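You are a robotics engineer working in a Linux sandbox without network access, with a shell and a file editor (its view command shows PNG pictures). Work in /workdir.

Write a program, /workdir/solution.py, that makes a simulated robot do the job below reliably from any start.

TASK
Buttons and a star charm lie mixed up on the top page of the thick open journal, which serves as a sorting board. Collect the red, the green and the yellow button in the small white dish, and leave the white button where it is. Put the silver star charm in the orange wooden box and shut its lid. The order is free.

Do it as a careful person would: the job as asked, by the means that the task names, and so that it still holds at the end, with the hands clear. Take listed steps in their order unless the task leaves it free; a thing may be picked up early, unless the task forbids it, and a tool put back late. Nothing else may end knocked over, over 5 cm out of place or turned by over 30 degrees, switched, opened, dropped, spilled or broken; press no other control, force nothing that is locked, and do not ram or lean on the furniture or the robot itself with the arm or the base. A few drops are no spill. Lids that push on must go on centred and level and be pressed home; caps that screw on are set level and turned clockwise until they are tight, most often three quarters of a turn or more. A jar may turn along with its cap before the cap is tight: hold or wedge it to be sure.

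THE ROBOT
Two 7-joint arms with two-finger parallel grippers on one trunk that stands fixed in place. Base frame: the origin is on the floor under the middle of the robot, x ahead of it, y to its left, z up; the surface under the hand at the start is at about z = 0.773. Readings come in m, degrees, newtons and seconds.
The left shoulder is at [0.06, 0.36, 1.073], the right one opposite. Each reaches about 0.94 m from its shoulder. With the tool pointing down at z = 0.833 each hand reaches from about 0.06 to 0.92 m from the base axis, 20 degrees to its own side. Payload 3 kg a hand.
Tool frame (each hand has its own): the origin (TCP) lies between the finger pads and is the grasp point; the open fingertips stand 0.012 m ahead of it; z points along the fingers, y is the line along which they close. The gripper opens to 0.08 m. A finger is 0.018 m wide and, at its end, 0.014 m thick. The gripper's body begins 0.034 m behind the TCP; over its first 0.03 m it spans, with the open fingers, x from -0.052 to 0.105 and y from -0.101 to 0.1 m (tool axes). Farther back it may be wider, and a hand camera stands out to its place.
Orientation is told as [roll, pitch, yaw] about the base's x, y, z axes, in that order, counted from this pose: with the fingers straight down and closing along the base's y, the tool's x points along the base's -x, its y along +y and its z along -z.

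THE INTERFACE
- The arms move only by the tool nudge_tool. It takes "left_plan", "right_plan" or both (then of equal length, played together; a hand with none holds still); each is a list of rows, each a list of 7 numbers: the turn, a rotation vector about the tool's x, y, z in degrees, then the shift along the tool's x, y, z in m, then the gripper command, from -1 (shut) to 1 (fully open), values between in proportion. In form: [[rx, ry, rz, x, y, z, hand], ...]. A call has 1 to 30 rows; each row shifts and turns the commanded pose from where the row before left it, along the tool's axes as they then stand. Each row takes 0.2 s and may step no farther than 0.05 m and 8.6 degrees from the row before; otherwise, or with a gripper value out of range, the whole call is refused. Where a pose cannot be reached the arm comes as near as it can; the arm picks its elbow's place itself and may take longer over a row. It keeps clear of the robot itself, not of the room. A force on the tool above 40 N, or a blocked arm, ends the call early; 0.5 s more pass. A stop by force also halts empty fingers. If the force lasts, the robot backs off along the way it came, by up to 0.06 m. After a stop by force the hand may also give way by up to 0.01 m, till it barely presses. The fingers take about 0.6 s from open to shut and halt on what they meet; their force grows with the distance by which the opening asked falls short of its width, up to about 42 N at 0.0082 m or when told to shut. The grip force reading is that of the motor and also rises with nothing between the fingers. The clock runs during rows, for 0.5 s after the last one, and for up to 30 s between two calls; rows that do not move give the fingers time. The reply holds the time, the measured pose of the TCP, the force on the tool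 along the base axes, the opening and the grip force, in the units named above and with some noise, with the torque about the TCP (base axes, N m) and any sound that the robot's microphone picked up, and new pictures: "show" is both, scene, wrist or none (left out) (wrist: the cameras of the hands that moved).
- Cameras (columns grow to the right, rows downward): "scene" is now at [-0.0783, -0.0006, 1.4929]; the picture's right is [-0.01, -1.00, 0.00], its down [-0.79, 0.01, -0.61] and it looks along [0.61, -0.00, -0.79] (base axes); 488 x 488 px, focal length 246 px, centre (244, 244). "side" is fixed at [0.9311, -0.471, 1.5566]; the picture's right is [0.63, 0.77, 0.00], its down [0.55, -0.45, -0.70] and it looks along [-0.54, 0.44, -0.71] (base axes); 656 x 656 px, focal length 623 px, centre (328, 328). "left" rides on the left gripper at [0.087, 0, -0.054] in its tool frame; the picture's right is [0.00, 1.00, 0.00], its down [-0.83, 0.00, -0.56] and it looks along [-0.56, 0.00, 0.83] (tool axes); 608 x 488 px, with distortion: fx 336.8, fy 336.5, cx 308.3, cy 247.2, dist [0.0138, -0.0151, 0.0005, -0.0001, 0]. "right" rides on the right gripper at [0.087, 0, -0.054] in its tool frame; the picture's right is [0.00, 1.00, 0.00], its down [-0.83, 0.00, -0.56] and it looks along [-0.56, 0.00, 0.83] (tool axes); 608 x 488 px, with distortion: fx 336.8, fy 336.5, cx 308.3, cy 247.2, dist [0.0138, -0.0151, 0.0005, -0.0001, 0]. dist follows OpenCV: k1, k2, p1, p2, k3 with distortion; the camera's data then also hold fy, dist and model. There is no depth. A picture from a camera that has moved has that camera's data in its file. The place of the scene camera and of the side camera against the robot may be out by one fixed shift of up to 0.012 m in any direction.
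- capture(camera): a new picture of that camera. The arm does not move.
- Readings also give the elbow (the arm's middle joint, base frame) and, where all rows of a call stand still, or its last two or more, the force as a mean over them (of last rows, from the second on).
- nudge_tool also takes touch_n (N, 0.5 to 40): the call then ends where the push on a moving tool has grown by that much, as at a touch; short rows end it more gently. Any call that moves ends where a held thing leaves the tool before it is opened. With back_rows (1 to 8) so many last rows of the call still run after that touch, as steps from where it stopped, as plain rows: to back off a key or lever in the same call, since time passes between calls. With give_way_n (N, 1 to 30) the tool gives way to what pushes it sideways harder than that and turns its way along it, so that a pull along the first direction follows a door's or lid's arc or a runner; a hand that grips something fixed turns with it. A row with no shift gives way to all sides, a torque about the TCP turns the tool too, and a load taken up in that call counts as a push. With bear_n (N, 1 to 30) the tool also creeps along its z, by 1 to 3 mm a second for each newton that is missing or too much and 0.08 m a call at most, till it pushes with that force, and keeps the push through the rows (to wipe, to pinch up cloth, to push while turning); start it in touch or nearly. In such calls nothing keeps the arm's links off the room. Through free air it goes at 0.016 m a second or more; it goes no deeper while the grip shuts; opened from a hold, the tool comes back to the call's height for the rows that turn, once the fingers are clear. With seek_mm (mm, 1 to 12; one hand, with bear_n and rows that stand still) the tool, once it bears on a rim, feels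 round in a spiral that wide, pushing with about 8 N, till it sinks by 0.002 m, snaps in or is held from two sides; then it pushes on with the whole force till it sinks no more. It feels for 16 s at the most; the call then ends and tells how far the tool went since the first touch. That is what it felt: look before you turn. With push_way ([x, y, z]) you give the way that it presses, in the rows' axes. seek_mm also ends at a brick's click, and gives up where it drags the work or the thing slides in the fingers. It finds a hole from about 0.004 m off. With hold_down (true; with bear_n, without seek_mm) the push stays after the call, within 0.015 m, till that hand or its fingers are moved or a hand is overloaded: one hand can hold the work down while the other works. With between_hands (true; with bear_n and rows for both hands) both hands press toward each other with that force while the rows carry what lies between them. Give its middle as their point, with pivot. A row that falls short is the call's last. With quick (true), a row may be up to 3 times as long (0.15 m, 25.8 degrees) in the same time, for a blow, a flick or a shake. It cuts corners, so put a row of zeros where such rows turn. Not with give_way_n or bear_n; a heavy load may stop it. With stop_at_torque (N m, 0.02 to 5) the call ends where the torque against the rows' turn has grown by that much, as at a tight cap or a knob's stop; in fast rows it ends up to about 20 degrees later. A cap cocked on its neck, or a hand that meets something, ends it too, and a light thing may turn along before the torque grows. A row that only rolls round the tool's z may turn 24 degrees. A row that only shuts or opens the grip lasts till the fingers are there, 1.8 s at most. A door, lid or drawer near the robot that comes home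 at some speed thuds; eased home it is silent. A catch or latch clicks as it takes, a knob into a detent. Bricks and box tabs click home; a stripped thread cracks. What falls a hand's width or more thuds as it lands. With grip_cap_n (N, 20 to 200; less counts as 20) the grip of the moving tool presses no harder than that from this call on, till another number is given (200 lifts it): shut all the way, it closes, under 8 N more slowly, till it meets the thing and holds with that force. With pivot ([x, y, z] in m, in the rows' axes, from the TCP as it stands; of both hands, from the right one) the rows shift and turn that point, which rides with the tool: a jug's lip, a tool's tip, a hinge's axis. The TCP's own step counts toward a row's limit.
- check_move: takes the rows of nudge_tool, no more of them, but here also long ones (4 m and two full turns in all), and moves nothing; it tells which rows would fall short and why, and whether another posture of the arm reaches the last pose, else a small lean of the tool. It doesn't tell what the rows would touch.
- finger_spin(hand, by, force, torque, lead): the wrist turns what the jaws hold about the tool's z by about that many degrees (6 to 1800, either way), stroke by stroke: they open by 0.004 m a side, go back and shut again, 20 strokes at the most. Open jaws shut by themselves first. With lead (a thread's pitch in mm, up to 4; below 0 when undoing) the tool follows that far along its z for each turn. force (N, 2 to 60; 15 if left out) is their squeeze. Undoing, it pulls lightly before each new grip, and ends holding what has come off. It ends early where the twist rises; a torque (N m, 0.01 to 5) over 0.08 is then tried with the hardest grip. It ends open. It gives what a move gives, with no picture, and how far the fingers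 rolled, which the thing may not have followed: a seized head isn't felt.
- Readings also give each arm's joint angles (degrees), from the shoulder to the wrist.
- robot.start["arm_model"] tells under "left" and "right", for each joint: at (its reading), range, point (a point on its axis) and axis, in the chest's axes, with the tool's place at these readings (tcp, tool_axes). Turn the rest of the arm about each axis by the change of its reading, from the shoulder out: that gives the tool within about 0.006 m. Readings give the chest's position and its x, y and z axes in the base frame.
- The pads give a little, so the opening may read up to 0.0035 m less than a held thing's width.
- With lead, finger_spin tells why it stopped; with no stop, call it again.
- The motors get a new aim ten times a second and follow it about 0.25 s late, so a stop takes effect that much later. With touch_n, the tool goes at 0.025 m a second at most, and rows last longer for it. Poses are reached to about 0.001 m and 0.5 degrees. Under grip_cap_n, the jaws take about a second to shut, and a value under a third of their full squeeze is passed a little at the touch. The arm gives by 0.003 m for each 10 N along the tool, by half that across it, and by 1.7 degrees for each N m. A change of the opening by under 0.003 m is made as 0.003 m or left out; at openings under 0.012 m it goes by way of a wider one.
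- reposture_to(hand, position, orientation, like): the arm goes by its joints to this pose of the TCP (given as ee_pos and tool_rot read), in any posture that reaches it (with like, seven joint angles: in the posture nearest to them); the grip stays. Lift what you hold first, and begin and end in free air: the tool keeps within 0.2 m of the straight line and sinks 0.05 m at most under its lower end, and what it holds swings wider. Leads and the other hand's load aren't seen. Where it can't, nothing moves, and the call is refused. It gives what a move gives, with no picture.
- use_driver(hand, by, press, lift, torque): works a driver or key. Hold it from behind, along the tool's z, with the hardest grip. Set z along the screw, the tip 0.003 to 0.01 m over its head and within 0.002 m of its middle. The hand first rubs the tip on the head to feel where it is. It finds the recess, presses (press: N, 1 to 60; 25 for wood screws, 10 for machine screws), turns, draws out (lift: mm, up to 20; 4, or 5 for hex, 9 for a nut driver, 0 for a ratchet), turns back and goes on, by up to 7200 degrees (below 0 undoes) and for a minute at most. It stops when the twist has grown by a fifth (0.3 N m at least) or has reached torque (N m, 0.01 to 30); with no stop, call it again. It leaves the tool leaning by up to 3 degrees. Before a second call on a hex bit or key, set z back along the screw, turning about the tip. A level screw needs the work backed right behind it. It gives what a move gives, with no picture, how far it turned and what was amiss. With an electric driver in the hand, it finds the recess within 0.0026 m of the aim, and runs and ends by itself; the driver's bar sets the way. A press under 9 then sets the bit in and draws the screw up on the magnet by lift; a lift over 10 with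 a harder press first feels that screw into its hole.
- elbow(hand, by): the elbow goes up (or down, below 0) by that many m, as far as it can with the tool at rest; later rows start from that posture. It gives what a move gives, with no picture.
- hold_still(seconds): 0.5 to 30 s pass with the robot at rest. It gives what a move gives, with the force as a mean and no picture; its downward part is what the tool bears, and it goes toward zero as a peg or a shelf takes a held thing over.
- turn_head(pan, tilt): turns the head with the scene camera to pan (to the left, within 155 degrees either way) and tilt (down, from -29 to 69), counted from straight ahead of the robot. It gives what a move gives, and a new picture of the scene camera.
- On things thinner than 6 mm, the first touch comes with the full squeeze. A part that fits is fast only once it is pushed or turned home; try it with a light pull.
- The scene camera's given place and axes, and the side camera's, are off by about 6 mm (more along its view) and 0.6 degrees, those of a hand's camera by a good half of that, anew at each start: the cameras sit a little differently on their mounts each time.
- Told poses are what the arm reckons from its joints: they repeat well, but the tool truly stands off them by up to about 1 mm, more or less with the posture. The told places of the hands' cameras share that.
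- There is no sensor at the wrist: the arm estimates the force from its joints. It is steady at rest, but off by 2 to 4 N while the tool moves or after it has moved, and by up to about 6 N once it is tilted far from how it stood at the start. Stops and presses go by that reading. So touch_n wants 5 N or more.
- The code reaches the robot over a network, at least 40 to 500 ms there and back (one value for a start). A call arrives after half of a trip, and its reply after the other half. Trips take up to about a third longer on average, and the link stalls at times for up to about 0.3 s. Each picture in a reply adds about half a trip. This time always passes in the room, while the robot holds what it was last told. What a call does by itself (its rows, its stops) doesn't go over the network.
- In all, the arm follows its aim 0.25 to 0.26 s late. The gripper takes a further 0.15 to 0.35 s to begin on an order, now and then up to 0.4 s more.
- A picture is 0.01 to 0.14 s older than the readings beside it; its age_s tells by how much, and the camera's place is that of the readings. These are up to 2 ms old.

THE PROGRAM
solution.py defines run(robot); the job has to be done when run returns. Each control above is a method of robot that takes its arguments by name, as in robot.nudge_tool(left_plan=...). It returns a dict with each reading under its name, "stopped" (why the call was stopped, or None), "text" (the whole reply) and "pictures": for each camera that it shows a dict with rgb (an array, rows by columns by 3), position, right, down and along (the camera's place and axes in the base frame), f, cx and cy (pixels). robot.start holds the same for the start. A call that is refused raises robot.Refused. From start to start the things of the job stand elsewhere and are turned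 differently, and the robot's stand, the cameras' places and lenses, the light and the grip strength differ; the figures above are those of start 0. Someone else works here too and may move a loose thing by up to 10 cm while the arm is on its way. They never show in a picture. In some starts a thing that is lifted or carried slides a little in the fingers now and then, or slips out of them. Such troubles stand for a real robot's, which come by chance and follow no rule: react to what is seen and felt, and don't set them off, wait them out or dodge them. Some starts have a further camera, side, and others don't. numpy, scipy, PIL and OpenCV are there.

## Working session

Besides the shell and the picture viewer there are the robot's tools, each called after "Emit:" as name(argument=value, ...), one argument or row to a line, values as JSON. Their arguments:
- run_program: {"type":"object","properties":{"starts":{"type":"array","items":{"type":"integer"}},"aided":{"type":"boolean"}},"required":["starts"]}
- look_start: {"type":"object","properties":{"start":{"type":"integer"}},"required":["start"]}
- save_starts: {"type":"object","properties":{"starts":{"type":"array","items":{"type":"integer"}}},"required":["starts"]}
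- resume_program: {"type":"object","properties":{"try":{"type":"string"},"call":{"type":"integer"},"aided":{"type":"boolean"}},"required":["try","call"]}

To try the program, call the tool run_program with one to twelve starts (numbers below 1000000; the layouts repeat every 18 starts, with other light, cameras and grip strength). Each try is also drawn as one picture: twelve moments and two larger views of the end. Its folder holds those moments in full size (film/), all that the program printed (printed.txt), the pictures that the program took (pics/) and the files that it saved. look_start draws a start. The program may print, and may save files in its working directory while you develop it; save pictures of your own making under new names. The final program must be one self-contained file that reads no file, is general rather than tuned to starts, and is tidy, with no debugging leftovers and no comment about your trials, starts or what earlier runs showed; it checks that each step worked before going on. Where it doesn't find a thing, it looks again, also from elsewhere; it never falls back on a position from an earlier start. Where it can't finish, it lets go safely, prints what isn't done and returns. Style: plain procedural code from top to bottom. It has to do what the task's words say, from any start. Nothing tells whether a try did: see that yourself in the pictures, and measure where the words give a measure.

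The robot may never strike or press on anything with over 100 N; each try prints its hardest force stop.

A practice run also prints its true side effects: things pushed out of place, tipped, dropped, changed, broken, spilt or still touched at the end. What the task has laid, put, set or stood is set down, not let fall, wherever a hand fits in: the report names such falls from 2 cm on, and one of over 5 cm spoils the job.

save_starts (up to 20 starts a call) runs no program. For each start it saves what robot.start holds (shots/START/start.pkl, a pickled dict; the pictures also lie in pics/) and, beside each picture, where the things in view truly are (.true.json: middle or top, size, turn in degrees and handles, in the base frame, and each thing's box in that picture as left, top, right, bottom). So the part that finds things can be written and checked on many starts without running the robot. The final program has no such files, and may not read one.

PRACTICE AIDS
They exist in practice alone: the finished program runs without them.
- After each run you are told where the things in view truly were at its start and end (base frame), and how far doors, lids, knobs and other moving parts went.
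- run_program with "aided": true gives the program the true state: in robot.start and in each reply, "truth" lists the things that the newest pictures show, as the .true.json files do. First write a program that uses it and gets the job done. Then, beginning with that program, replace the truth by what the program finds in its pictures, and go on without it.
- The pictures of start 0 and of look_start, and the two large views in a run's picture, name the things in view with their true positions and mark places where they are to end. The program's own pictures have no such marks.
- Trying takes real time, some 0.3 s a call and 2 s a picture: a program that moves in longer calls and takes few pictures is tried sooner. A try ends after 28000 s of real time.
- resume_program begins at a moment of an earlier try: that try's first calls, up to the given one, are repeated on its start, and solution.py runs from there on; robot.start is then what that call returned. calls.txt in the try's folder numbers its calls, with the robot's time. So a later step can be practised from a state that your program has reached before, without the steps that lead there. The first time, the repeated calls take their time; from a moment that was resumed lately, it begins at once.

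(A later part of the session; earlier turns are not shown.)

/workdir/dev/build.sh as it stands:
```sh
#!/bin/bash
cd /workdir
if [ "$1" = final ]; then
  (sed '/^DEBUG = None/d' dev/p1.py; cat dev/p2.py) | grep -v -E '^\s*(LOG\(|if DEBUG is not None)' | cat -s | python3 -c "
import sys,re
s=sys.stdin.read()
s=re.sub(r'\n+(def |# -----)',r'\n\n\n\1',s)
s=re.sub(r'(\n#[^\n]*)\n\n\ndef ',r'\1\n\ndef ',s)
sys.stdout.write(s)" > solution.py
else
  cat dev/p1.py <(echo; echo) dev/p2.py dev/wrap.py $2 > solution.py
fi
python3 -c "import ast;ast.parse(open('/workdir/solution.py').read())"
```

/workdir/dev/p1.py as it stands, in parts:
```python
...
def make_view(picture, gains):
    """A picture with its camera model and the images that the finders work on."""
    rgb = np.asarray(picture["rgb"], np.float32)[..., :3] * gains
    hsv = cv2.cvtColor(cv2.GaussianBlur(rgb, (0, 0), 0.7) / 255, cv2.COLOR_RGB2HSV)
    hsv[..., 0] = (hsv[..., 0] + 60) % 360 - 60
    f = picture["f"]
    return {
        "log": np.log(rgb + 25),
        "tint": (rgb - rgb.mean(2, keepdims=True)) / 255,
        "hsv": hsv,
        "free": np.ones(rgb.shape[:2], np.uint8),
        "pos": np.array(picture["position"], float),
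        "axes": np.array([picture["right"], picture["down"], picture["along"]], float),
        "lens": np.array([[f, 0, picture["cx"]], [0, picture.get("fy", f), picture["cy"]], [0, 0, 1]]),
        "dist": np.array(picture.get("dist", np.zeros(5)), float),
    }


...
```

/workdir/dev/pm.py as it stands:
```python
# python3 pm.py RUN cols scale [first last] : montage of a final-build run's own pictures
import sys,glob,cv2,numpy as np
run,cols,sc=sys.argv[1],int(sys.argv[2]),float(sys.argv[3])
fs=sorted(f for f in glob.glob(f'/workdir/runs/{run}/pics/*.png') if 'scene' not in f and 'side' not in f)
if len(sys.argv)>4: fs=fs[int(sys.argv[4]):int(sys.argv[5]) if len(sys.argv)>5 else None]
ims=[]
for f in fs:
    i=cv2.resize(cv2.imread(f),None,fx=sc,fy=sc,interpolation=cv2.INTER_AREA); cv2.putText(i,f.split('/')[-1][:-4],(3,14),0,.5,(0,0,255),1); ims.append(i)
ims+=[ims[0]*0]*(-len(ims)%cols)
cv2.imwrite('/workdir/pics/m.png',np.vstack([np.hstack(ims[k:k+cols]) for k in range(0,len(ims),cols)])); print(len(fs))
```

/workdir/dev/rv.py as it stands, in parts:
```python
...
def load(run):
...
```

View /workdir/pics/m.png

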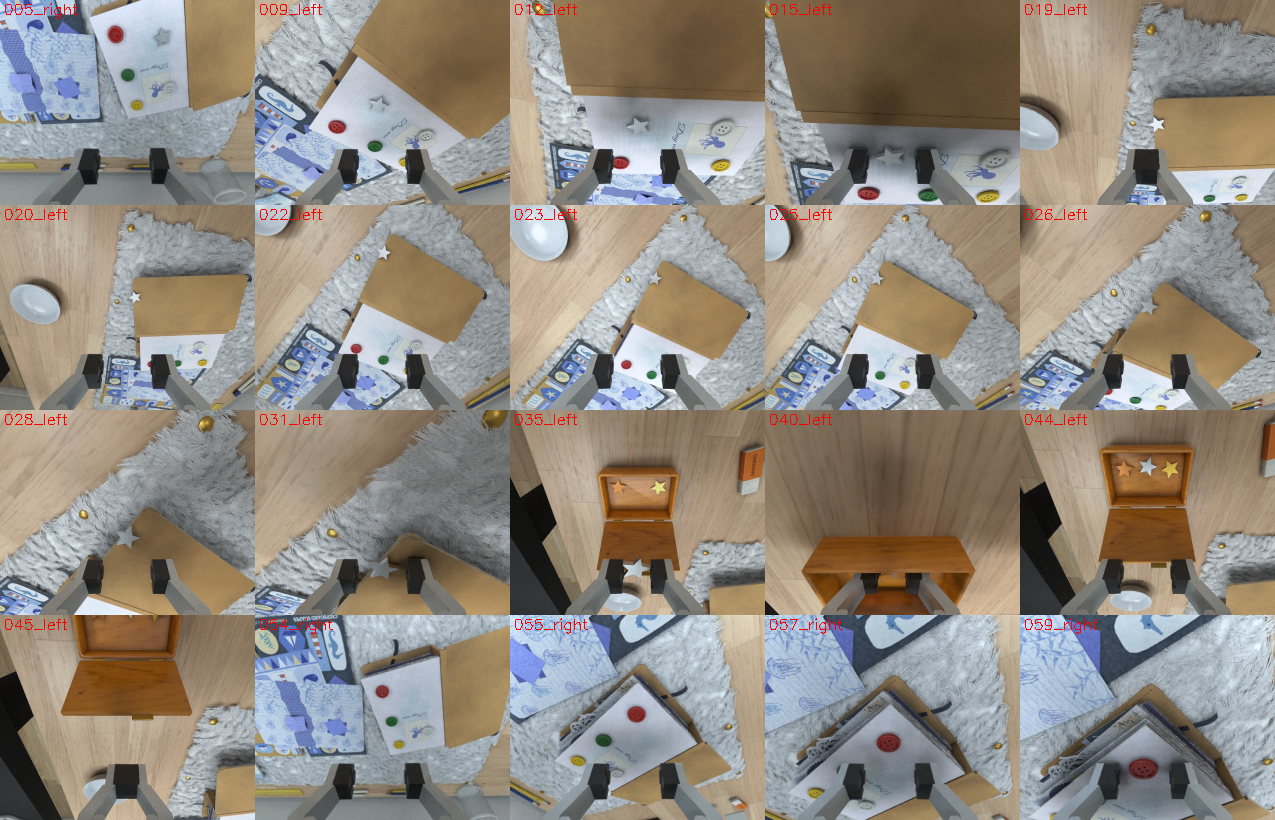

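View /workdir/pics/m2.png

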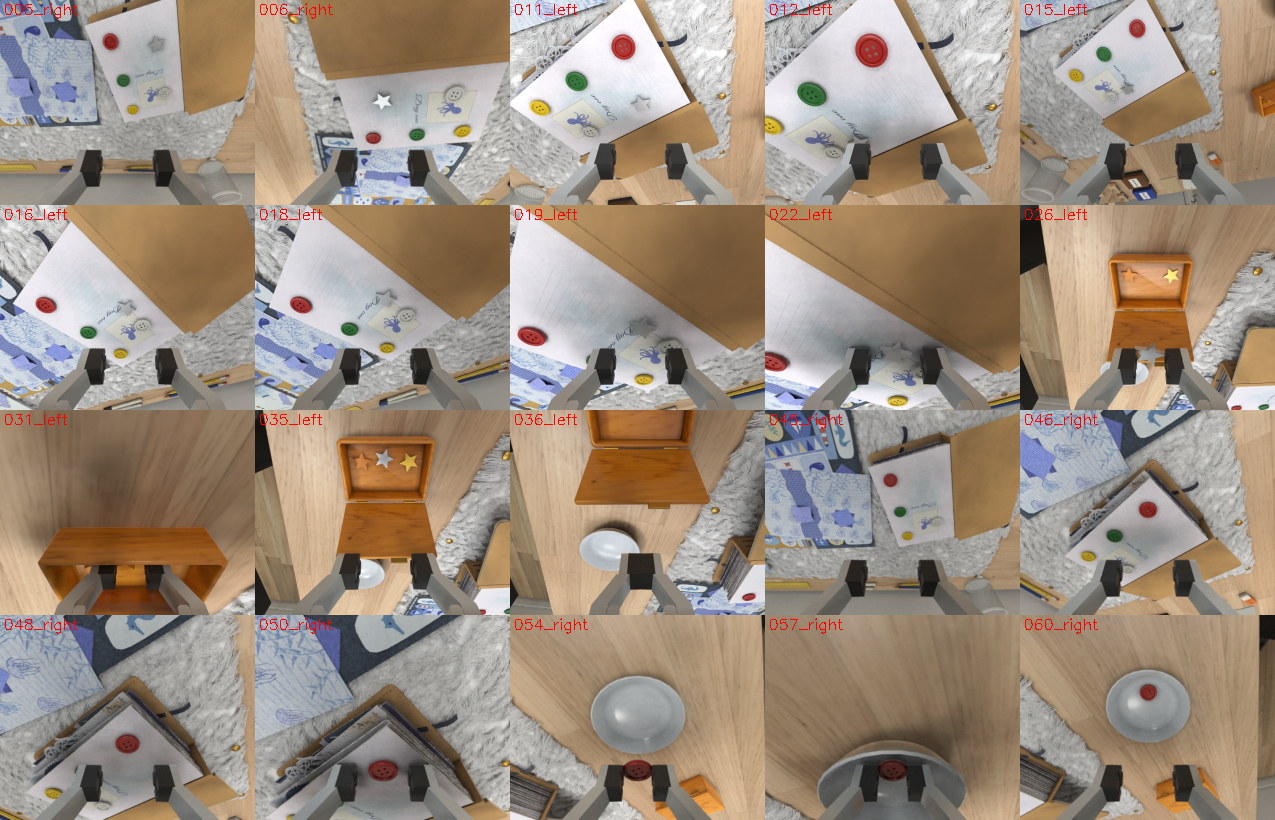

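Emit:
run_program(
  starts=[90009,90010,90011,90012,90013,90014,90015,90016,90017],
)

```text
start 90009: the program ran to its end; ended at 180 s after 72 calls; force stops 0; side effects: none; picture: runs/036_start90009/film.png
truly, at the start (base frame, m): star charm middle [0.72, -0.012, 0.824], turned -90.0 degrees; wooden trinket box middle [0.438, 0.276, 0.774], turned -5.0 degrees; trinket box lid middle [0.442, 0.326, 0.821], turned to 110.0 degrees (shut 0.0, open 110.0); button middle [0.717, -0.074, 0.824], turned -90.0 degrees; trinket dish middle [0.475, -0.198, 0.773], turned -144.0 degrees; button middle [0.774, -0.058, 0.824], turned -90.0 degrees; button middle [0.832, -0.042, 0.824], turned -90.0 degrees; sailing boat chipboard shape middle [0.648, -0.217, 0.775], turned -90.0 degrees; kelp chipboard shape middle [0.65, -0.261, 0.775], turned -90.0 degrees; lighthouse chipboard shape middle [0.662, -0.18, 0.775], turned -90.0 degrees; seahorse chipboard shape middle [0.66, -0.151, 0.775], turned -90.0 degrees; eraser middle [0.62, 0.35, 0.766], turned -70.0 degrees; blank hang tag middle [0.635, 0.48, 0.761], turned -88.0 degrees; starfish sticker middle [0.671, -0.342, 0.774], its own corners [[0.651, -0.316, 0.774], [0.651, -0.368, 0.774], [0.701, -0.368, 0.774], [0.701, -0.317, 0.774]], 100% lying open; jellyfish chipboard shape middle [0.755, -0.158, 0.775], turned -90.0 degrees; star charm middle [0.467, 0.266, 0.765], turned 44.0 degrees
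truly, at the end (base frame, m): star charm middle [0.438, 0.264, 0.765], turned -77.0 degrees; wooden trinket box middle [0.438, 0.276, 0.774], turned -5.0 degrees; trinket box lid middle [0.438, 0.276, 0.791], turned to -0.0 degrees (shut 0.0, open 110.0); button middle [0.468, -0.212, 0.766], turned -91.0 degrees; trinket dish middle [0.474, -0.198, 0.773], turned -144.0 degrees; button middle [0.465, -0.189, 0.766], turned -47.0 degrees; button middle [0.484, -0.197, 0.768], turned -120.0 degrees; blank hang tag middle [0.635, 0.48, 0.761], turned -88.0 degrees; kelp sticker middle [0.643, -0.404, 0.774], its own corners [[0.629, -0.375, 0.774], [0.629, -0.432, 0.774], [0.657, -0.432, 0.774], [0.657, -0.375, 0.774]], 100% lying open; eraser middle [0.62, 0.35, 0.766], turned -70.0 degrees; glue cap middle [0.762, -0.46, 0.935], turned 162.0 degrees; bone folder middle [0.65, -0.621, 0.776], turned -78.0 degrees; fair winds sticker middle [0.676, -0.404, 0.774], its own corners [[0.664, -0.375, 0.774], [0.663, -0.432, 0.774], [0.688, -0.432, 0.774], [0.688, -0.375, 0.774]], 100% lying open; starfish sticker middle [0.671, -0.342, 0.774], its own corners [[0.651, -0.316, 0.774], [0.651, -0.368, 0.774], [0.701, -0.368, 0.774], [0.701, -0.317, 0.774]], 100% lying open
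truly, parts that move: trinket box lid turns from 0 (shut) to 110 (open) degrees: 110 at the start, -0 to 110 on the way, -0 at the end; first journal insert turns from 0 (shut) to 180 (open) degrees: -0 at the start, -0 to -0 on the way, 0 at the end; second journal insert turns from 0 (shut) to 175 (open) degrees: -0 at the start, -0 to -0 on the way, -0 at the end; third journal insert turns from 0 (shut) to 160 (open) degrees: -0 at the start, -0 to -0 on the way, -0 at the end; journal cover turns from 0 (shut) to 190 (open) degrees: 190 at the start, 190 to 190 on the way, 190 at the end
Done.

start 90010: the program ran to its end; ended at 351 s after 119 calls; force stops 0; side effects: none; picture: runs/036_start90010/film.png
truly, at the start (base frame, m): star charm middle [0.62, -0.062, 0.824], turned -90.0 degrees; wooden trinket box middle [0.425, 0.032, 0.774], turned 81.0 degrees; trinket box lid middle [0.376, 0.04, 0.821], turned to 110.0 degrees (shut 0.0, open 110.0); button middle [0.617, -0.124, 0.824], turned -90.0 degrees; trinket dish middle [0.439, -0.098, 0.773], turned -176.0 degrees; button middle [0.674, -0.108, 0.824], turned -90.0 degrees; button middle [0.732, -0.092, 0.824], turned -90.0 degrees; glue cap middle [0.662, -0.51, 0.935], turned 162.0 degrees; journal cover middle [0.636, 0.04, 0.81], turned to 190.0 degrees (shut 0.0, open 190.0); kelp chipboard shape middle [0.55, -0.31, 0.775], turned -90.0 degrees; starfish sticker middle [0.571, -0.392, 0.774], its own corners [[0.551, -0.366, 0.774], [0.551, -0.418, 0.774], [0.601, -0.418, 0.774], [0.601, -0.366, 0.774]], 100% lying open; sailing boat chipboard shape middle [0.548, -0.267, 0.775], turned -90.0 degrees; glue bottle middle [0.662, -0.51, 0.858], turned 162.0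 degrees; lighthouse chipboard shape middle [0.562, -0.23, 0.775], turned -90.0 degrees; kelp sticker middle [0.543, -0.454, 0.774], its own corners [[0.529, -0.425, 0.774], [0.529, -0.482, 0.774], [0.557, -0.482, 0.774], [0.557, -0.425, 0.774]], 100% lying open; eraser middle [0.52, 0.3, 0.766], turned -70.0 degrees
truly, at the end (base frame, m): star charm middle [0.436, 0.032, 0.765], turned 81.0 degrees; wooden trinket box middle [0.425, 0.032, 0.774], turned 81.0 degrees; trinket box lid middle [0.426, 0.032, 0.791], turned to -0.0 degrees (shut 0.0, open 110.0); button middle [0.432, -0.087, 0.766], turned -89.0 degrees; trinket dish middle [0.439, -0.098, 0.773], turned -176.0 degrees; button middle [0.454, -0.103, 0.766], turned -92.0 degrees; button middle [0.432, -0.109, 0.766], turned 179.0 degrees; glue cap middle [0.662, -0.51, 0.935], turned 162.0 degrees; kelp sticker middle [0.543, -0.454, 0.774], its own corners [[0.529, -0.425, 0.774], [0.529, -0.482, 0.774], [0.557, -0.482, 0.774], [0.557, -0.425, 0.774]], 100% lying open; blank hang tag middle [0.535, 0.43, 0.761], turned -88.0 degrees; fair winds sticker middle [0.576, -0.454, 0.774], its own corners [[0.564, -0.425, 0.774], [0.564, -0.482, 0.774], [0.588, -0.482, 0.774], [0.588, -0.425, 0.774]], 100% lying open; starfish sticker middle [0.571, -0.392, 0.774], its own corners [[0.551, -0.366, 0.774], [0.551, -0.418, 0.774], [0.601, -0.418, 0.774], [0.601, -0.366, 0.774]], 100% lying open; glue bottle middle [0.662, -0.51, 0.858], turned 162.0 degrees; eraser middle [0.52, 0.3, 0.766], turned -70.0 degrees; kelp chipboard shape middle [0.55, -0.31, 0.775], turned -90.0 degrees; herring sticker middle [0.62, -0.455, 0.774], its own corners [[0.596, -0.427, 0.774], [0.596, -0.482, 0.774], [0.644, -0.482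, 0.774], [0.644, -0.427, 0.774]], 100% lying open
truly, parts that move: trinket box lid turns from 0 (shut) to 110 (open) degrees: 110 at the start, -0 to 110 on the way, -0 at the end; journal cover turns from 0 (shut) to 190 (open) degrees: 190 at the start, 190 to 190 on the way, 190 at the end; first journal insert turns from 0 (shut) to 180 (open) degrees: -0 at the start, -0 to -0 on the way, 0 at the end; second journal insert turns from 0 (shut) to 175 (open) degrees: -0 at the start, -0 to -0 on the way, -0 at the end; third journal insert turns from 0 (shut) to 160 (open) degrees: -0 at the start, -0 to -0 on the way, -0 at the end
Done.

start 90011: the program ran to its end; ended at 190 s after 66 calls; force stops 0; side effects: none; picture: runs/036_start90011/film.png
truly, at the start (base frame, m): star charm middle [0.62, -0.012, 0.824], turned -90.0 degrees; wooden trinket box middle [0.39, 0.306, 0.774], turned 131.0 degrees; trinket box lid middle [0.352, 0.273, 0.821], turned to 110.0 degrees (shut 0.0, open 110.0); button middle [0.617, -0.074, 0.824], turned -90.0 degrees; trinket dish middle [0.45, -0.041, 0.773], turned 170.0 degrees; button middle [0.674, -0.058, 0.824], turned -90.0 degrees; button middle [0.732, -0.042, 0.824], turned -90.0 degrees; star charm middle [0.414, 0.29, 0.765], turned 140.0 degrees; star charm middle [0.376, 0.333, 0.765], turned -180.0 degrees; eraser middle [0.52, 0.35, 0.766], turned -70.0 degrees; blank hang tag middle [0.535, 0.48, 0.761], turned -88.0 degrees; journal cover middle [0.636, 0.09, 0.81], turned to 190.0 degrees (shut 0.0, open 190.0); seahorse chipboard shape middle [0.56, -0.151, 0.775], turned -90.0 degrees; blank hang tag middle [0.615, 0.48, 0.761], turned -94.0 degrees; lighthouse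 chipboard shape middle [0.562, -0.18, 0.775], turned -90.0 degrees; first journal insert middle [0.664, -0.023, 0.817], turned to -0.0 degrees (shut 0.0, open 180.0)
truly, at the end (base frame, m): star charm middle [0.395, 0.311, 0.765], turned -121.0 degrees; wooden trinket box middle [0.39, 0.306, 0.774], turned 131.0 degrees; trinket box lid middle [0.39, 0.306, 0.791], turned to -0.0 degrees (shut 0.0, open 110.0); button middle [0.446, -0.052, 0.766], turned -93.0 degrees; trinket dish middle [0.45, -0.041, 0.773], turned 170.0 degrees; button middle [0.454, -0.027, 0.766], turned -106.0 degrees; button middle [0.462, -0.048, 0.768], turned -11.0 degrees; glue cap middle [0.662, -0.46, 0.935], turned 162.0 degrees; star charm middle [0.375, 0.334, 0.765], turned -180.0 degrees; kelp sticker middle [0.543, -0.404, 0.774], its own corners [[0.529, -0.375, 0.774], [0.529, -0.432, 0.774], [0.557, -0.432, 0.774], [0.557, -0.375, 0.774]], 100% lying open; blank hang tag middle [0.535, 0.48, 0.761], turned -88.0 degrees; star charm middle [0.414, 0.29, 0.765], turned 140.0 degrees; eraser middle [0.52, 0.35, 0.766], turned -70.0 degrees; fair winds sticker middle [0.576, -0.404, 0.774], its own corners [[0.564, -0.375, 0.774], [0.564, -0.432, 0.774], [0.588, -0.432, 0.774], [0.588, -0.375, 0.774]], 100% lying open; glue bottle middle [0.662, -0.46, 0.858], turned 162.0 degrees; bone folder middle [0.55, -0.62, 0.776], turned -78.0 degrees
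truly, parts that move: trinket box lid turns from 0 (shut) to 110 (open) degrees: 110 at the start, -0 to 110 on the way, -0 at the end; journal cover turns from 0 (shut) to 190 (open) degrees: 190 at the start, 190 to 190 on the way, 190 at the end; first journal insert turns from 0 (shut) to 180 (open) degrees: -0 at the start, -0 to -0 on the way, 0 at the end; second journal insert turns from 0 (shut) to 175 (open) degrees: -0 at the start, -0 to -0 on the way, -0 at the end; third journal insert turns from 0 (shut) to 160 (open) degrees: -0 at the start, -0 to -0 on the way, -0 at the end
Done.

start 90012: the program ran to its end; ended at 189 s after 69 calls; force stops 0; side effects: none; picture: runs/036_start90012/film.png
truly, at the start (base frame, m): star charm middle [0.62, -0.062, 0.824], turned -90.0 degrees; wooden trinket box middle [0.341, 0.131, 0.774], turned -31.0 degrees; trinket box lid middle [0.366, 0.174, 0.821], turned to 110.0 degrees (shut 0.0, open 110.0); button middle [0.617, -0.124, 0.824], turned -90.0 degrees; trinket dish middle [0.306, -0.127, 0.773], turned 114.0 degrees; button middle [0.674, -0.108, 0.824], turned -90.0 degrees; button middle [0.732, -0.092, 0.824], turned -90.0 degrees; sailing boat chipboard shape middle [0.548, -0.267, 0.775], turned -90.0 degrees; lighthouse chipboard shape middle [0.562, -0.23, 0.775], turned -90.0 degrees; kelp chipboard shape middle [0.55, -0.311, 0.775], turned -90.0 degrees; seahorse chipboard shape middle [0.56, -0.201, 0.775], turned -90.0 degrees; chipboard backing board middle [0.667, -0.252, 0.773], turned -90.0 degrees; jellyfish chipboard shape middle [0.655, -0.208, 0.775], turned -90.0 degrees; sea picture sheet middle [0.679, -0.319, 0.775], its own corners [[0.559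, -0.239, 0.775], [0.59, -0.432, 0.774], [0.796, -0.396, 0.774], [0.767, -0.209, 0.775]], 100% lying open; starfish sticker middle [0.571, -0.392, 0.774], its own corners [[0.551, -0.366, 0.774], [0.551, -0.418, 0.774], [0.601, -0.418, 0.774], [0.601, -0.366, 0.774]], 100% lying open; rope border sticker middle [0.671, -0.345, 0.774], its own corners [[0.528, -0.339, 0.774], [0.528, -0.35, 0.774], [0.815, -0.35, 0.774], [0.815, -0.339, 0.774]], 100% lying open
truly, at the end (base frame, m): star charm middle [0.339, 0.123, 0.765], turned 7.0 degrees; wooden trinket box middle [0.341, 0.131, 0.774], turned -31.0 degrees; trinket box lid middle [0.341, 0.131, 0.791], turned to -0.0 degrees (shut 0.0, open 110.0); button middle [0.301, -0.141, 0.766], turned -86.0 degrees; trinket dish middle [0.307, -0.127, 0.773], turned 115.0 degrees; button middle [0.298, -0.12, 0.768], turned -28.0 degrees; button middle [0.322, -0.126, 0.766], turned -49.0 degrees; glue cap middle [0.662, -0.51, 0.935], turned 162.0 degrees; kelp sticker middle [0.543, -0.454, 0.774], its own corners [[0.529, -0.425, 0.774], [0.529, -0.482, 0.774], [0.557, -0.482, 0.774], [0.557, -0.425, 0.774]], 100% lying open; blank hang tag middle [0.535, 0.43, 0.761], turned -88.0 degrees; fair winds sticker middle [0.576, -0.454, 0.774], its own corners [[0.563, -0.425, 0.774], [0.563, -0.482, 0.774], [0.588, -0.482, 0.774], [0.588, -0.425, 0.774]], 100% lying open; starfish sticker middle [0.571, -0.392, 0.774], its own corners [[0.551, -0.366, 0.774], [0.551, -0.418, 0.774], [0.601, -0.418, 0.774], [0.601, -0.366, 0.774]], 100% lying open; glue bottle middle [0.662, -0.51, 0.858], turned 162.0 degrees; eraser middle [0.52, 0.3, 0.766], turned -70.0 degrees; kelp chipboard shape middle [0.55, -0.311, 0.775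], turned -90.0 degrees; herring sticker middle [0.62, -0.455, 0.774], its own corners [[0.596, -0.427, 0.774], [0.596, -0.483, 0.774], [0.644, -0.483, 0.774], [0.644, -0.427, 0.774]], 100% lying open
truly, parts that move: trinket box lid turns from 0 (shut) to 110 (open) degrees: 110 at the start, -0 to 110 on the way, -0 at the end; first journal insert turns from 0 (shut) to 180 (open) degrees: -0 at the start, -0 to -0 on the way, 0 at the end; second journal insert turns from 0 (shut) to 175 (open) degrees: -0 at the start, -0 to -0 on the way, -0 at the end; third journal insert turns from 0 (shut) to 160 (open) degrees: -0 at the start, -0 to -0 on the way, -0 at the end; journal cover turns from 0 (shut) to 190 (open) degrees: 190 at the start, 190 to 190 on the way, 190 at the end
Done.

start 90013: the program ran to its end; ended at 169 s after 65 calls; force stops 0; side effects: none; picture: runs/036_start90013/film.png
truly, at the start (base frame, m): star charm middle [0.67, 0.038, 0.824], turned -90.0 degrees; wooden trinket box middle [0.346, 0.152, 0.774], turned -101.0 degrees; trinket box lid middle [0.395, 0.142, 0.821], turned to 110.0 degrees (shut 0.0, open 110.0); button middle [0.667, -0.024, 0.824], turned -90.0 degrees; trinket dish middle [0.318, -0.186, 0.773], turned -90.0 degrees; button middle [0.724, -0.008, 0.824], turned -90.0 degrees; button middle [0.782, 0.008, 0.824], turned -90.0 degrees; glue cap middle [0.712, -0.41, 0.935], turned 162.0 degrees; eraser middle [0.57, 0.4, 0.766], turned -70.0 degrees; journal cover middle [0.686, 0.14, 0.81], turned to 190.0 degrees (shut 0.0, open 190.0); star charm middle [0.344, 0.181, 0.765], turned -92.0 degrees; kelp chipboard shape middle [0.6, -0.211, 0.775], turned -90.0 degrees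; sailing boat chipboard shape middle [0.598, -0.167, 0.775], turned -90.0 degrees; lighthouse chipboard shape middle [0.612, -0.13, 0.775], turned -90.0 degrees; starfish sticker middle [0.621, -0.292, 0.774], its own corners [[0.601, -0.266, 0.774], [0.601, -0.318, 0.774], [0.651, -0.318, 0.774], [0.651, -0.266, 0.774]], 100% lying open; seahorse chipboard shape middle [0.61, -0.101, 0.775], turned -90.0 degrees
truly, at the end (base frame, m): star charm middle [0.337, 0.153, 0.765], turned 7.0 degrees; wooden trinket box middle [0.346, 0.152, 0.774], turned -101.0 degrees; trinket box lid middle [0.346, 0.152, 0.791], turned to -0.0 degrees (shut 0.0, open 110.0); button middle [0.305, -0.196, 0.766], turned -115.0 degrees; trinket dish middle [0.318, -0.186, 0.773], turned -90.0 degrees; button middle [0.328, -0.194, 0.766], turned 164.0 degrees; button middle [0.312, -0.169, 0.766], turned -138.0 degrees; glue cap middle [0.712, -0.41, 0.935], turned 162.0 degrees; eraser middle [0.57, 0.4, 0.766], turned -70.0 degrees; blank hang tag middle [0.585, 0.53, 0.761], turned -88.0 degrees; bone folder middle [0.6, -0.571, 0.776], turned -78.0 degrees; kelp sticker middle [0.593, -0.354, 0.774], its own corners [[0.579, -0.325, 0.774], [0.579, -0.382, 0.774], [0.607, -0.382, 0.774], [0.607, -0.325, 0.774]], 100% lying open; fair winds sticker middle [0.626, -0.354, 0.774], its own corners [[0.614, -0.325, 0.774], [0.614, -0.382, 0.774], [0.638, -0.382, 0.774], [0.638, -0.325, 0.774]], 100% lying open; glue bottle middle [0.712, -0.41, 0.858], turned 162.0 degrees; star charm middle [0.344, 0.181, 0.765], turned -92.0 degrees; blank hang tag middle [0.665, 0.53, 0.761], turned -94.0 degrees
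truly, parts that move: trinket box lid turns from 0 (shut) to 110 (open) degrees: 110 at the start, -0 to 110 on the way, -0 at the end; journal cover turns from 0 (shut) to 190 (open) degrees: 190 at the start, 190 to 190 on the way, 190 at the end; first journal insert turns from 0 (shut) to 180 (open) degrees: -0 at the start, -0 to -0 on the way, 0 at the end; second journal insert turns from 0 (shut) to 175 (open) degrees: -0 at the start, -0 to -0 on the way, -0 at the end; third journal insert turns from 0 (shut) to 160 (open) degrees: -0 at the start, -0 to -0 on the way, -0 at the end
Done.

start 90014: the program ran to its end; ended at 184 s after 64 calls; force stops 0; side effects: none; picture: runs/036_start90014/film.png
truly, at the start (base frame, m): star charm middle [0.72, -0.062, 0.824], turned -90.0 degrees; wooden trinket box middle [0.416, -0.116, 0.774], turned 27.0 degrees; trinket box lid middle [0.393, -0.071, 0.821], turned to 110.0 degrees (shut 0.0, open 110.0); button middle [0.717, -0.124, 0.824], turned -90.0 degrees; trinket dish middle [0.485, -0.272, 0.773], turned 26.0 degrees; button middle [0.774, -0.108, 0.824], turned -90.0 degrees; button middle [0.832, -0.092, 0.824], turned -90.0 degrees; kelp chipboard shape middle [0.65, -0.311, 0.775], turned -90.0 degrees; sailing boat chipboard shape middle [0.648, -0.267, 0.775], turned -90.0 degrees; starfish sticker middle [0.671, -0.392, 0.774], its own corners [[0.651, -0.366, 0.774], [0.651, -0.418, 0.774], [0.701, -0.418, 0.774], [0.701, -0.367, 0.774]], 100% lying open; kelp sticker middle [0.643, -0.454, 0.774], its own corners [[0.629, -0.425, 0.774], [0.629, -0.482, 0.774], [0.657, -0.482, 0.774], [0.657, -0.425, 0.774]], 100% lying open; lighthouse chipboard shape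 middle [0.662, -0.23, 0.775], turned -90.0 degrees; fair winds sticker middle [0.676, -0.454, 0.774], its own corners [[0.663, -0.425, 0.774], [0.663, -0.482, 0.774], [0.688, -0.482, 0.774], [0.688, -0.425, 0.774]], 100% lying open; seahorse chipboard shape middle [0.66, -0.201, 0.775], turned -90.0 degrees; glue bottle middle [0.762, -0.51, 0.858], turned 162.0 degrees; herring sticker middle [0.72, -0.455, 0.774], its own corners [[0.696, -0.428, 0.774], [0.696, -0.483, 0.774], [0.744, -0.483, 0.774], [0.744, -0.428, 0.774]], 100% lying open
truly, at the end (base frame, m): star charm middle [0.421, -0.123, 0.765], turned 63.0 degrees; wooden trinket box middle [0.416, -0.116, 0.774], turned 27.0 degrees; trinket box lid middle [0.416, -0.116, 0.791], turned to -0.0 degrees (shut 0.0, open 110.0); button middle [0.478, -0.287, 0.766], turned -91.0 degrees; trinket dish middle [0.485, -0.272, 0.773], turned 26.0 degrees; button middle [0.476, -0.264, 0.766], turned -38.0 degrees; button middle [0.496, -0.274, 0.766], turned -66.0 degrees; kelp sticker middle [0.643, -0.454, 0.774], its own corners [[0.629, -0.425, 0.774], [0.629, -0.482, 0.774], [0.657, -0.482, 0.774], [0.657, -0.425, 0.774]], 100% lying open; blank hang tag middle [0.635, 0.43, 0.761], turned -88.0 degrees; glue cap middle [0.762, -0.51, 0.935], turned 162.0 degrees; fair winds sticker middle [0.676, -0.454, 0.774], its own corners [[0.663, -0.425, 0.774], [0.663, -0.482, 0.774], [0.688, -0.482, 0.774], [0.688, -0.425, 0.774]], 100% lying open; starfish sticker middle [0.671, -0.392, 0.774], its own corners [[0.651, -0.366, 0.774], [0.651, -0.418, 0.774], [0.701, -0.418, 0.774], [0.701, -0.367, 0.774]], 100% lying open; eraser middle [0.62, 0.3, 0.766], turned -70.0 degrees; kelp chipboard shape middle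 [0.65, -0.311, 0.775], turned -90.0 degrees
truly, parts that move: trinket box lid turns from 0 (shut) to 110 (open) degrees: 110 at the start, -0 to 110 on the way, -0 at the end; first journal insert turns from 0 (shut) to 180 (open) degrees: -0 at the start, -0 to -0 on the way, 0 at the end; second journal insert turns from 0 (shut) to 175 (open) degrees: -0 at the start, -0 to -0 on the way, -0 at the end; third journal insert turns from 0 (shut) to 160 (open) degrees: -0 at the start, -0 to -0 on the way, -0 at the end; journal cover turns from 0 (shut) to 190 (open) degrees: 190 at the start, 190 to 190 on the way, 190 at the end
Done.

start 90015: the program ran to its end; ended at 176 s after 72 calls; force stops 0; side effects: none; picture: runs/036_start90015/film.png
truly, at the start (base frame, m): star charm middle [0.62, -0.012, 0.824], turned -90.0 degrees; wooden trinket box middle [0.393, 0.257, 0.774], turned 79.0 degrees; trinket box lid middle [0.344, 0.267, 0.821], turned to 110.0 degrees (shut 0.0, open 110.0); button middle [0.617, -0.074, 0.824], turned -90.0 degrees; trinket dish middle [0.381, -0.204, 0.773], turned 69.0 degrees; button middle [0.674, -0.058, 0.824], turned -90.0 degrees; button middle [0.732, -0.042, 0.824], turned -90.0 degrees; lighthouse chipboard shape middle [0.562, -0.18, 0.775], turned -90.0 degrees; seahorse chipboard shape middle [0.56, -0.151, 0.775], turned -90.0 degrees; sailing boat chipboard shape middle [0.548, -0.217, 0.775], turned -90.0 degrees; eraser middle [0.52, 0.35, 0.766], turned -70.0 degrees; jellyfish chipboard shape middle [0.655, -0.158, 0.775], turned -90.0 degrees; kelp chipboard shape middle [0.55, -0.261, 0.775], turned -90.0 degrees; chipboard backing board middle [0.667, -0.202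, 0.773], turned -90.0 degrees; first journal insert middle [0.664, -0.023, 0.817], turned to -0.0 degrees (shut 0.0, open 180.0); sea picture sheet middle [0.679, -0.269, 0.775], its own corners [[0.559, -0.189, 0.775], [0.59, -0.382, 0.774], [0.796, -0.346, 0.774], [0.767, -0.159, 0.775]], 100% lying open
truly, at the end (base frame, m): star charm middle [0.401, 0.256, 0.765], turned -174.0 degrees; wooden trinket box middle [0.393, 0.257, 0.774], turned 79.0 degrees; trinket box lid middle [0.393, 0.257, 0.791], turned to -0.0 degrees (shut 0.0, open 110.0); button middle [0.372, -0.196, 0.766], turned -92.0 degrees; trinket dish middle [0.381, -0.204, 0.773], turned 69.0 degrees; button middle [0.387, -0.214, 0.766], turned -66.0 degrees; button middle [0.388, -0.193, 0.768], turned -104.0 degrees; glue cap middle [0.662, -0.46, 0.935], turned 162.0 degrees; blank hang tag middle [0.535, 0.48, 0.761], turned -88.0 degrees; kelp sticker middle [0.543, -0.404, 0.774], its own corners [[0.529, -0.375, 0.774], [0.529, -0.432, 0.774], [0.557, -0.432, 0.774], [0.557, -0.375, 0.774]], 100% lying open; eraser middle [0.52, 0.35, 0.766], turned -70.0 degrees; star charm middle [0.406, 0.285, 0.765], turned 128.0 degrees; fair winds sticker middle [0.576, -0.404, 0.774], its own corners [[0.564, -0.375, 0.774], [0.563, -0.432, 0.774], [0.588, -0.432, 0.774], [0.588, -0.375, 0.774]], 100% lying open; glue bottle middle [0.662, -0.46, 0.858], turned 162.0 degrees; bone folder middle [0.55, -0.621, 0.776], turned -78.0 degrees; starfish sticker middle [0.571, -0.342, 0.774], its own corners [[0.551, -0.316, 0.774], [0.551, -0.368, 0.774], [0.601, -0.368, 0.774], [0.601, -0.316, 0.774]], 100% lying open
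truly, parts that move: trinket box lid turns from 0 (shut) to 110 (open) degrees: 110 at the start, -0 to 110 on the way, -0 at the end; first journal insert turns from 0 (shut) to 180 (open) degrees: -0 at the start, -0 to -0 on the way, 0 at the end; journal cover turns from 0 (shut) to 190 (open) degrees: 190 at the start, 190 to 190 on the way, 190 at the end; second journal insert turns from 0 (shut) to 175 (open) degrees: -0 at the start, -0 to -0 on the way, -0 at the end; third journal insert turns from 0 (shut) to 160 (open) degrees: -0 at the start, -0 to -0 on the way, -0 at the end
Done.

start 90016: the program ran to its end; ended at 190 s after 70 calls; force stops 0; side effects: none; picture: runs/036_start90016/film.png
truly, at the start (base frame, m): star charm middle [0.72, 0.038, 0.824], turned -90.0 degrees; wooden trinket box middle [0.422, 0.343, 0.774], turned 81.0 degrees; trinket box lid middle [0.373, 0.351, 0.821], turned to 110.0 degrees (shut 0.0, open 110.0); button middle [0.717, -0.024, 0.824], turned -90.0 degrees; trinket dish middle [0.386, -0.088, 0.773], turned -8.0 degrees; button middle [0.774, -0.008, 0.824], turned -90.0 degrees; button middle [0.832, 0.008, 0.824], turned -90.0 degrees; sailing boat chipboard shape middle [0.648, -0.167, 0.775], turned -90.0 degrees; lighthouse chipboard shape middle [0.662, -0.13, 0.775], turned -90.0 degrees; kelp chipboard shape middle [0.65, -0.211, 0.775], turned -90.0 degrees; seahorse chipboard shape middle [0.66, -0.101, 0.775], turned -90.0 degrees; jellyfish chipboard shape middle [0.755, -0.108, 0.775], turned -90.0 degrees; chipboard backing board middle [0.767, -0.152, 0.773], turned -90.0 degrees; starfish sticker middle [0.671, -0.292, 0.774], its own corners [[0.651,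 -0.266, 0.774], [0.651, -0.318, 0.774], [0.701, -0.318, 0.774], [0.701, -0.267, 0.774]], 100% lying open; sea picture sheet middle [0.779, -0.219, 0.775], its own corners [[0.66, -0.139, 0.775], [0.69, -0.332, 0.774], [0.896, -0.296, 0.774], [0.867, -0.109, 0.775]], 100% lying open; rope border sticker middle [0.771, -0.245, 0.774], its own corners [[0.628, -0.239, 0.774], [0.628, -0.25, 0.774], [0.915, -0.25, 0.774], [0.915, -0.239, 0.774]], 100% lying open
truly, at the end (base frame, m): star charm middle [0.43, 0.34, 0.765], turned 153.0 degrees; wooden trinket box middle [0.422, 0.343, 0.774], turned 81.0 degrees; trinket box lid middle [0.422, 0.343, 0.791], turned to -0.0 degrees (shut 0.0, open 110.0); button middle [0.377, -0.079, 0.766], turned -88.0 degrees; trinket dish middle [0.386, -0.088, 0.773], turned -8.0 degrees; button middle [0.389, -0.1, 0.766], turned -118.0 degrees; button middle [0.398, -0.085, 0.768], turned -49.0 degrees; star charm middle [0.434, 0.371, 0.765], turned 130.0 degrees; star charm middle [0.425, 0.314, 0.765], turned 90.0 degrees; eraser middle [0.62, 0.4, 0.766], turned -70.0 degrees; blank hang tag middle [0.635, 0.53, 0.761], turned -88.0 degrees; bone folder middle [0.65, -0.571, 0.776], turned -78.0 degrees; glue cap middle [0.762, -0.41, 0.935], turned 162.0 degrees; kelp sticker middle [0.643, -0.354, 0.774], its own corners [[0.629, -0.325, 0.774], [0.629, -0.382, 0.774], [0.657, -0.382, 0.774], [0.657, -0.325, 0.774]], 100% lying open; fair winds sticker middle [0.676, -0.354, 0.774], its own corners [[0.664, -0.325, 0.774], [0.664, -0.382, 0.774], [0.688, -0.382, 0.774], [0.688, -0.325, 0.774]], 100% lying open
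truly, parts that move: trinket box lid turns from 0 (shut) to 110 (open) degrees: 110 at the start, -0 to 110 on the way, -0 at the end; first journal insert turns from 0 (shut) to 180 (open) degrees: -0 at the start, -0 to -0 on the way, 0 at the end; second journal insert turns from 0 (shut) to 175 (open) degrees: -0 at the start, -0 to -0 on the way, -0 at the end; third journal insert turns from 0 (shut) to 160 (open) degrees: -0 at the start, -0 to -0 on the way, -0 at the end; journal cover turns from 0 (shut) to 190 (open) degrees: 190 at the start, 190 to 190 on the way, 190 at the end
Done.

start 90017: the program ran to its end; ended at 162 s after 64 calls; force stops 0; side effects: none; picture: runs/036_start90017/film.png
truly, at the start (base frame, m): star charm middle [0.67, 0.038, 0.824], turned -90.0 degrees; wooden trinket box middle [0.415, 0.366, 0.774], turned 143.0 degrees; trinket box lid middle [0.385, 0.326, 0.821], turned to 110.0 degrees (shut 0.0, open 110.0); button middle [0.667, -0.024, 0.824], turned -90.0 degrees; trinket dish middle [0.388, -0.27, 0.773], turned -141.0 degrees; button middle [0.724, -0.008, 0.824], turned -90.0 degrees; button middle [0.782, 0.008, 0.824], turned -90.0 degrees; eraser middle [0.57, 0.4, 0.766], turned -70.0 degrees; star charm middle [0.442, 0.355, 0.765], turned 152.0 degrees; star charm middle [0.396, 0.39, 0.765], turned -168.0 degrees; blank hang tag middle [0.585, 0.53, 0.761], turned -88.0 degrees; lighthouse chipboard shape middle [0.612, -0.13, 0.775], turned -90.0 degrees; seahorse chipboard shape middle [0.61, -0.101, 0.775], turned -90.0 degrees; first journal insert middle [0.714, 0.027, 0.817], turned to -0.0 degrees (shut 0.0, open 180.0); sailing boat chipboard shape middle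 [0.598, -0.167, 0.775], turned -90.0 degrees; jellyfish chipboard shape middle [0.705, -0.108, 0.775], turned -90.0 degrees
truly, at the end (base frame, m): star charm middle [0.422, 0.378, 0.765], turned 178.0 degrees; wooden trinket box middle [0.415, 0.366, 0.774], turned 143.0 degrees; trinket box lid middle [0.415, 0.366, 0.791], turned to -0.0 degrees (shut 0.0, open 110.0); button middle [0.384, -0.282, 0.766], turned -81.0 degrees; trinket dish middle [0.388, -0.27, 0.773], turned -141.0 degrees; button middle [0.383, -0.256, 0.766], turned -71.0 degrees; button middle [0.401, -0.269, 0.768], turned -48.0 degrees; star charm middle [0.395, 0.39, 0.765], turned -168.0 degrees; star charm middle [0.442, 0.355, 0.765], turned 152.0 degrees; eraser middle [0.57, 0.4, 0.766], turned -70.0 degrees; glue cap middle [0.712, -0.41, 0.935], turned 162.0 degrees; blank hang tag middle [0.585, 0.53, 0.761], turned -88.0 degrees; bone folder middle [0.6, -0.57, 0.776], turned -78.0 degrees; kelp sticker middle [0.593, -0.354, 0.774], its own corners [[0.579, -0.325, 0.774], [0.579, -0.382, 0.774], [0.607, -0.382, 0.774], [0.607, -0.325, 0.774]], 100% lying open; fair winds sticker middle [0.626, -0.354, 0.774], its own corners [[0.614, -0.325, 0.774], [0.614, -0.382, 0.774], [0.638, -0.382, 0.774], [0.638, -0.325, 0.774]], 100% lying open; glue bottle middle [0.712, -0.41, 0.858], turned 162.0 degrees
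truly, parts that move: trinket box lid turns from 0 (shut) to 110 (open) degrees: 110 at the start, -0 to 110 on the way, -0 at the end; first journal insert turns from 0 (shut) to 180 (open) degrees: -0 at the start, -0 to -0 on the way, 0 at the end; second journal insert turns from 0 (shut) to 175 (open) degrees: -0 at the start, -0 to -0 on the way, -0 at the end; third journal insert turns from 0 (shut) to 160 (open) degrees: -0 at the start, -0 to -0 on the way, -0 at the end; journal cover turns from 0 (shut) to 190 (open) degrees: 190 at the start, 190 to 190 on the way, 190 at the end
Done.
```

```bash
cd /workdir
cat runs/036_start90010/pics/$(ls runs/036_start90010/pics | grep json | tail -1) | head -c 600; echo
cat > dev/wf.py <<'E'
# python3 wf.py glob.. : crop round the white button's start place in the last hand picture that shows it
import sys,glob,json,cv2,numpy as np
def star0(l):
    for f in glob.glob(f'/workdir/shots/{l}/pics/*.true.json'):
        t=json.load(open(f)); t=t if isinstance(t,list) else t.get('things',t)
        for x in t:
            c=x.get('centre') or x.get('middle')
            if x['name']=='star charm' and c[2]>.8: return np.array(c)
ims=[]
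for d in sorted(sum((glob.glob('/workdir/runs/'+g+'*') for g in sys.argv[1:]),[])):
    s=int(d.split('start')[1]); w=star0(s%18)+[.077,.022,.001]; best=None
    for f in sorted(glob.glob(d+'/pics/*_left.json')+glob.glob(d+'/pics/*_right.json')):
        j=json.load(open(f)); A=np.array([j['right'],j['down'],j['along']]); c=A@(w-j['position'])
        if c[2]<=0 or np.linalg.norm(c)>.3: continue
        p=c[:2]/c[2]*j['f']+[j['cx'],j['cy']]
        if 15<p[0]<593 and 15<p[1]<478: best=(f,p,j['f']/c[2])
    f,p,k=best; im=cv2.imread(f[:-4]+'png'); z=200/(.08*k)
    o=cv2.warpAffine(im,np.array([[z,0,100-z*p[0]],[0,z,100-z*p[1]]]),(200,200)); cv2.circle(o,(100,100),28,(0,0,255),1)
    cv2.putText(o,f"{s} {f.split('/')[-1][:3]}",(3,14),0,.5,(0,0,255),1); ims.append(o)
ims+=[ims[0]*0]*(-len(ims)%6)
cv2.imwrite('/workdir/pics/w.png',np.vstack([np.hstack(ims[k:k+6]) for k in range(0,len(ims),6)]))
E
python3 dev/wf.py 035 036; ls runs/036_start90010/pics/*.png | wc -l; python3 dev/pm.py 036_start90010 8 0.27 4
```

```text
{"position": [0.3905, -0.1676, 0.9305], "right": [-0.8229, 0.5682, -0.0011], "down": [0.4704, 0.6824, 0.5595], "along": [0.3187, 0.4598, -0.8289], "f": 336.8, "cx": 308.3, "cy": 247.2, "fy": 336.5, "dist": [0.0138, -0.0151, 0.0005, -0.0001, 0], "model": "radial", "age_s": 0.037}
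72
66
```

View /workdir/pics/w.png

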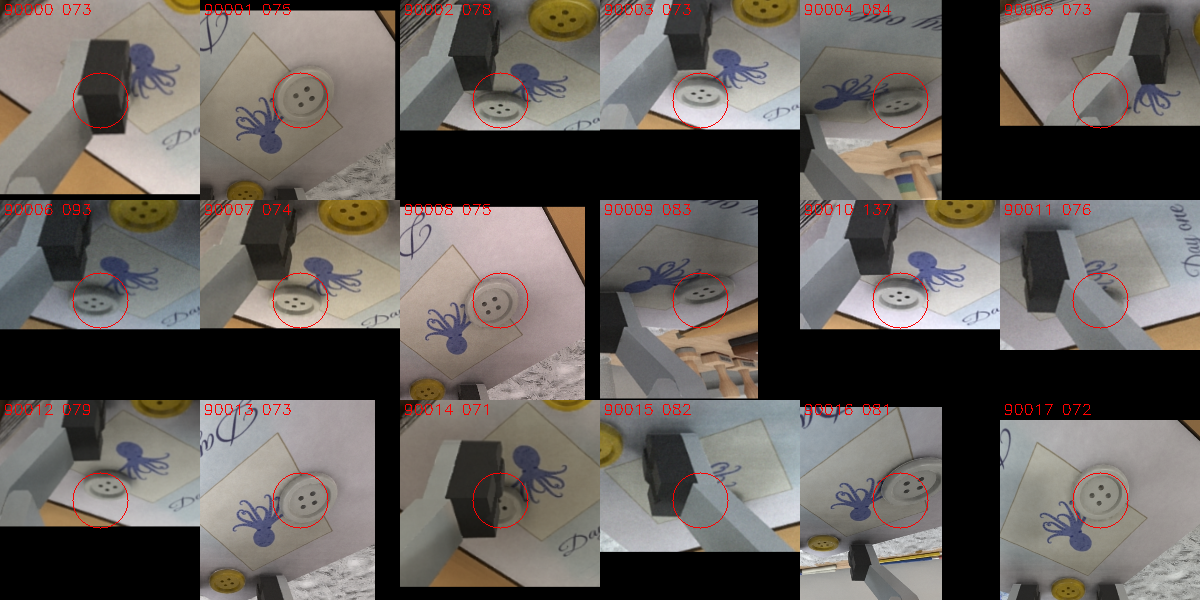

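View /workdir/pics/m.png

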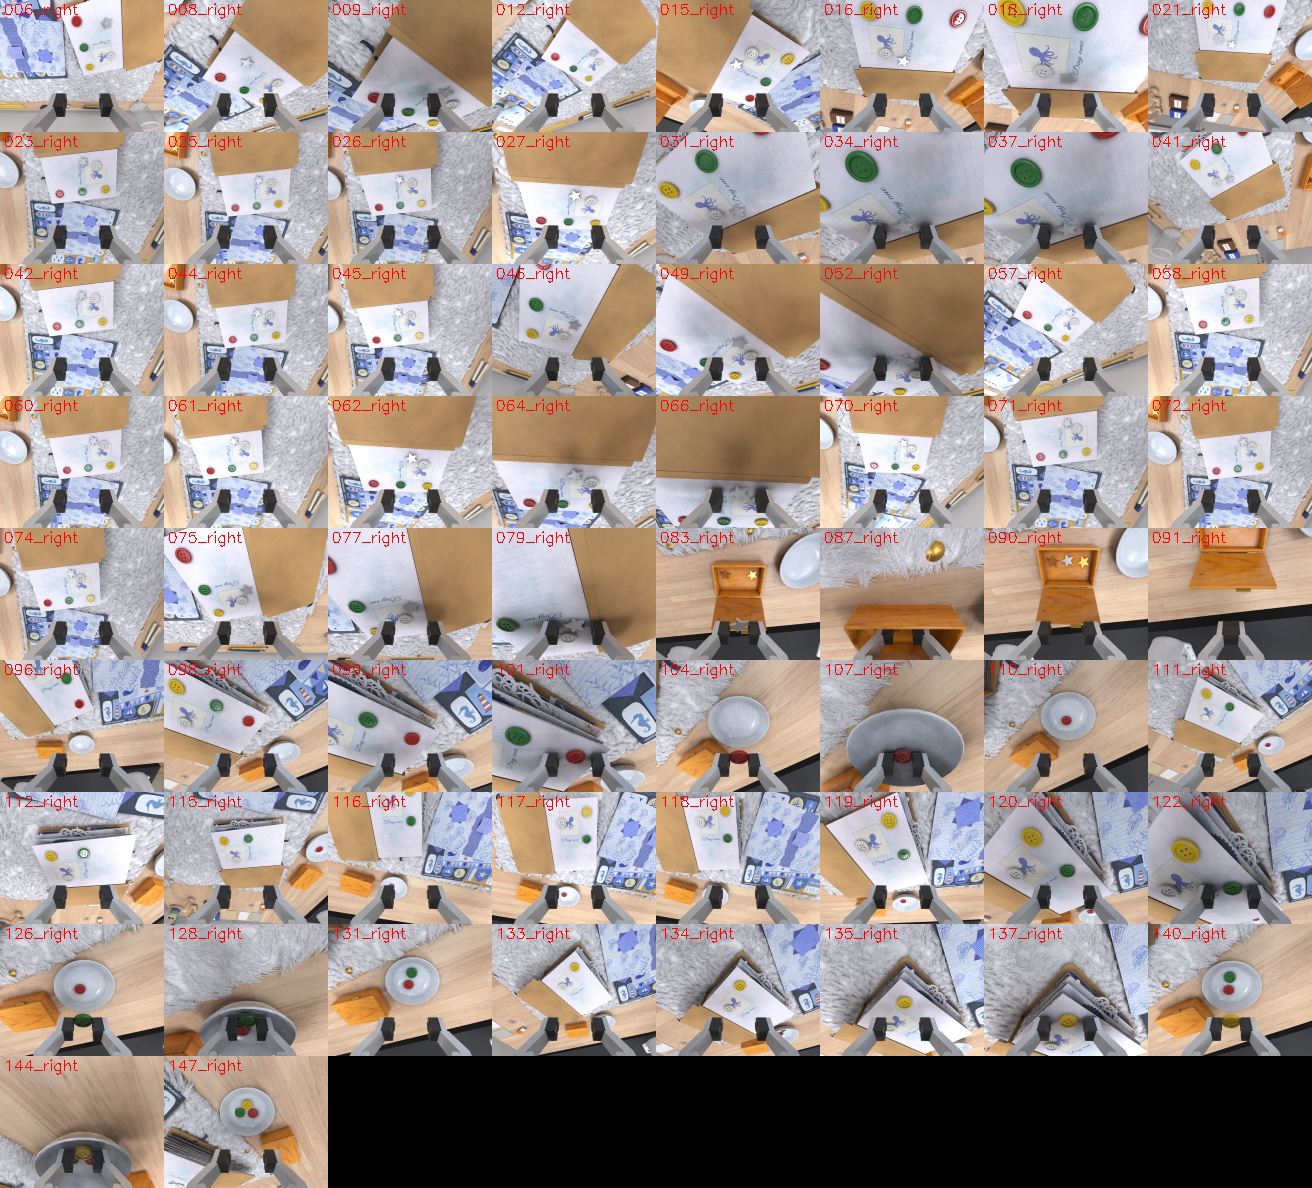

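```bash
cd /workdir; cp solution.py dev/final_v8.py; cp dev/p1.py dev/p1_v8.py; cp dev/p2.py dev/p2_v8.py; cat > dev/staronly.py <<'E'


def collect_buttons(state): pass
def shut_lid(state): pass
E
dev/build.sh dev dev/staronly.py
```

```text
(no output)
```

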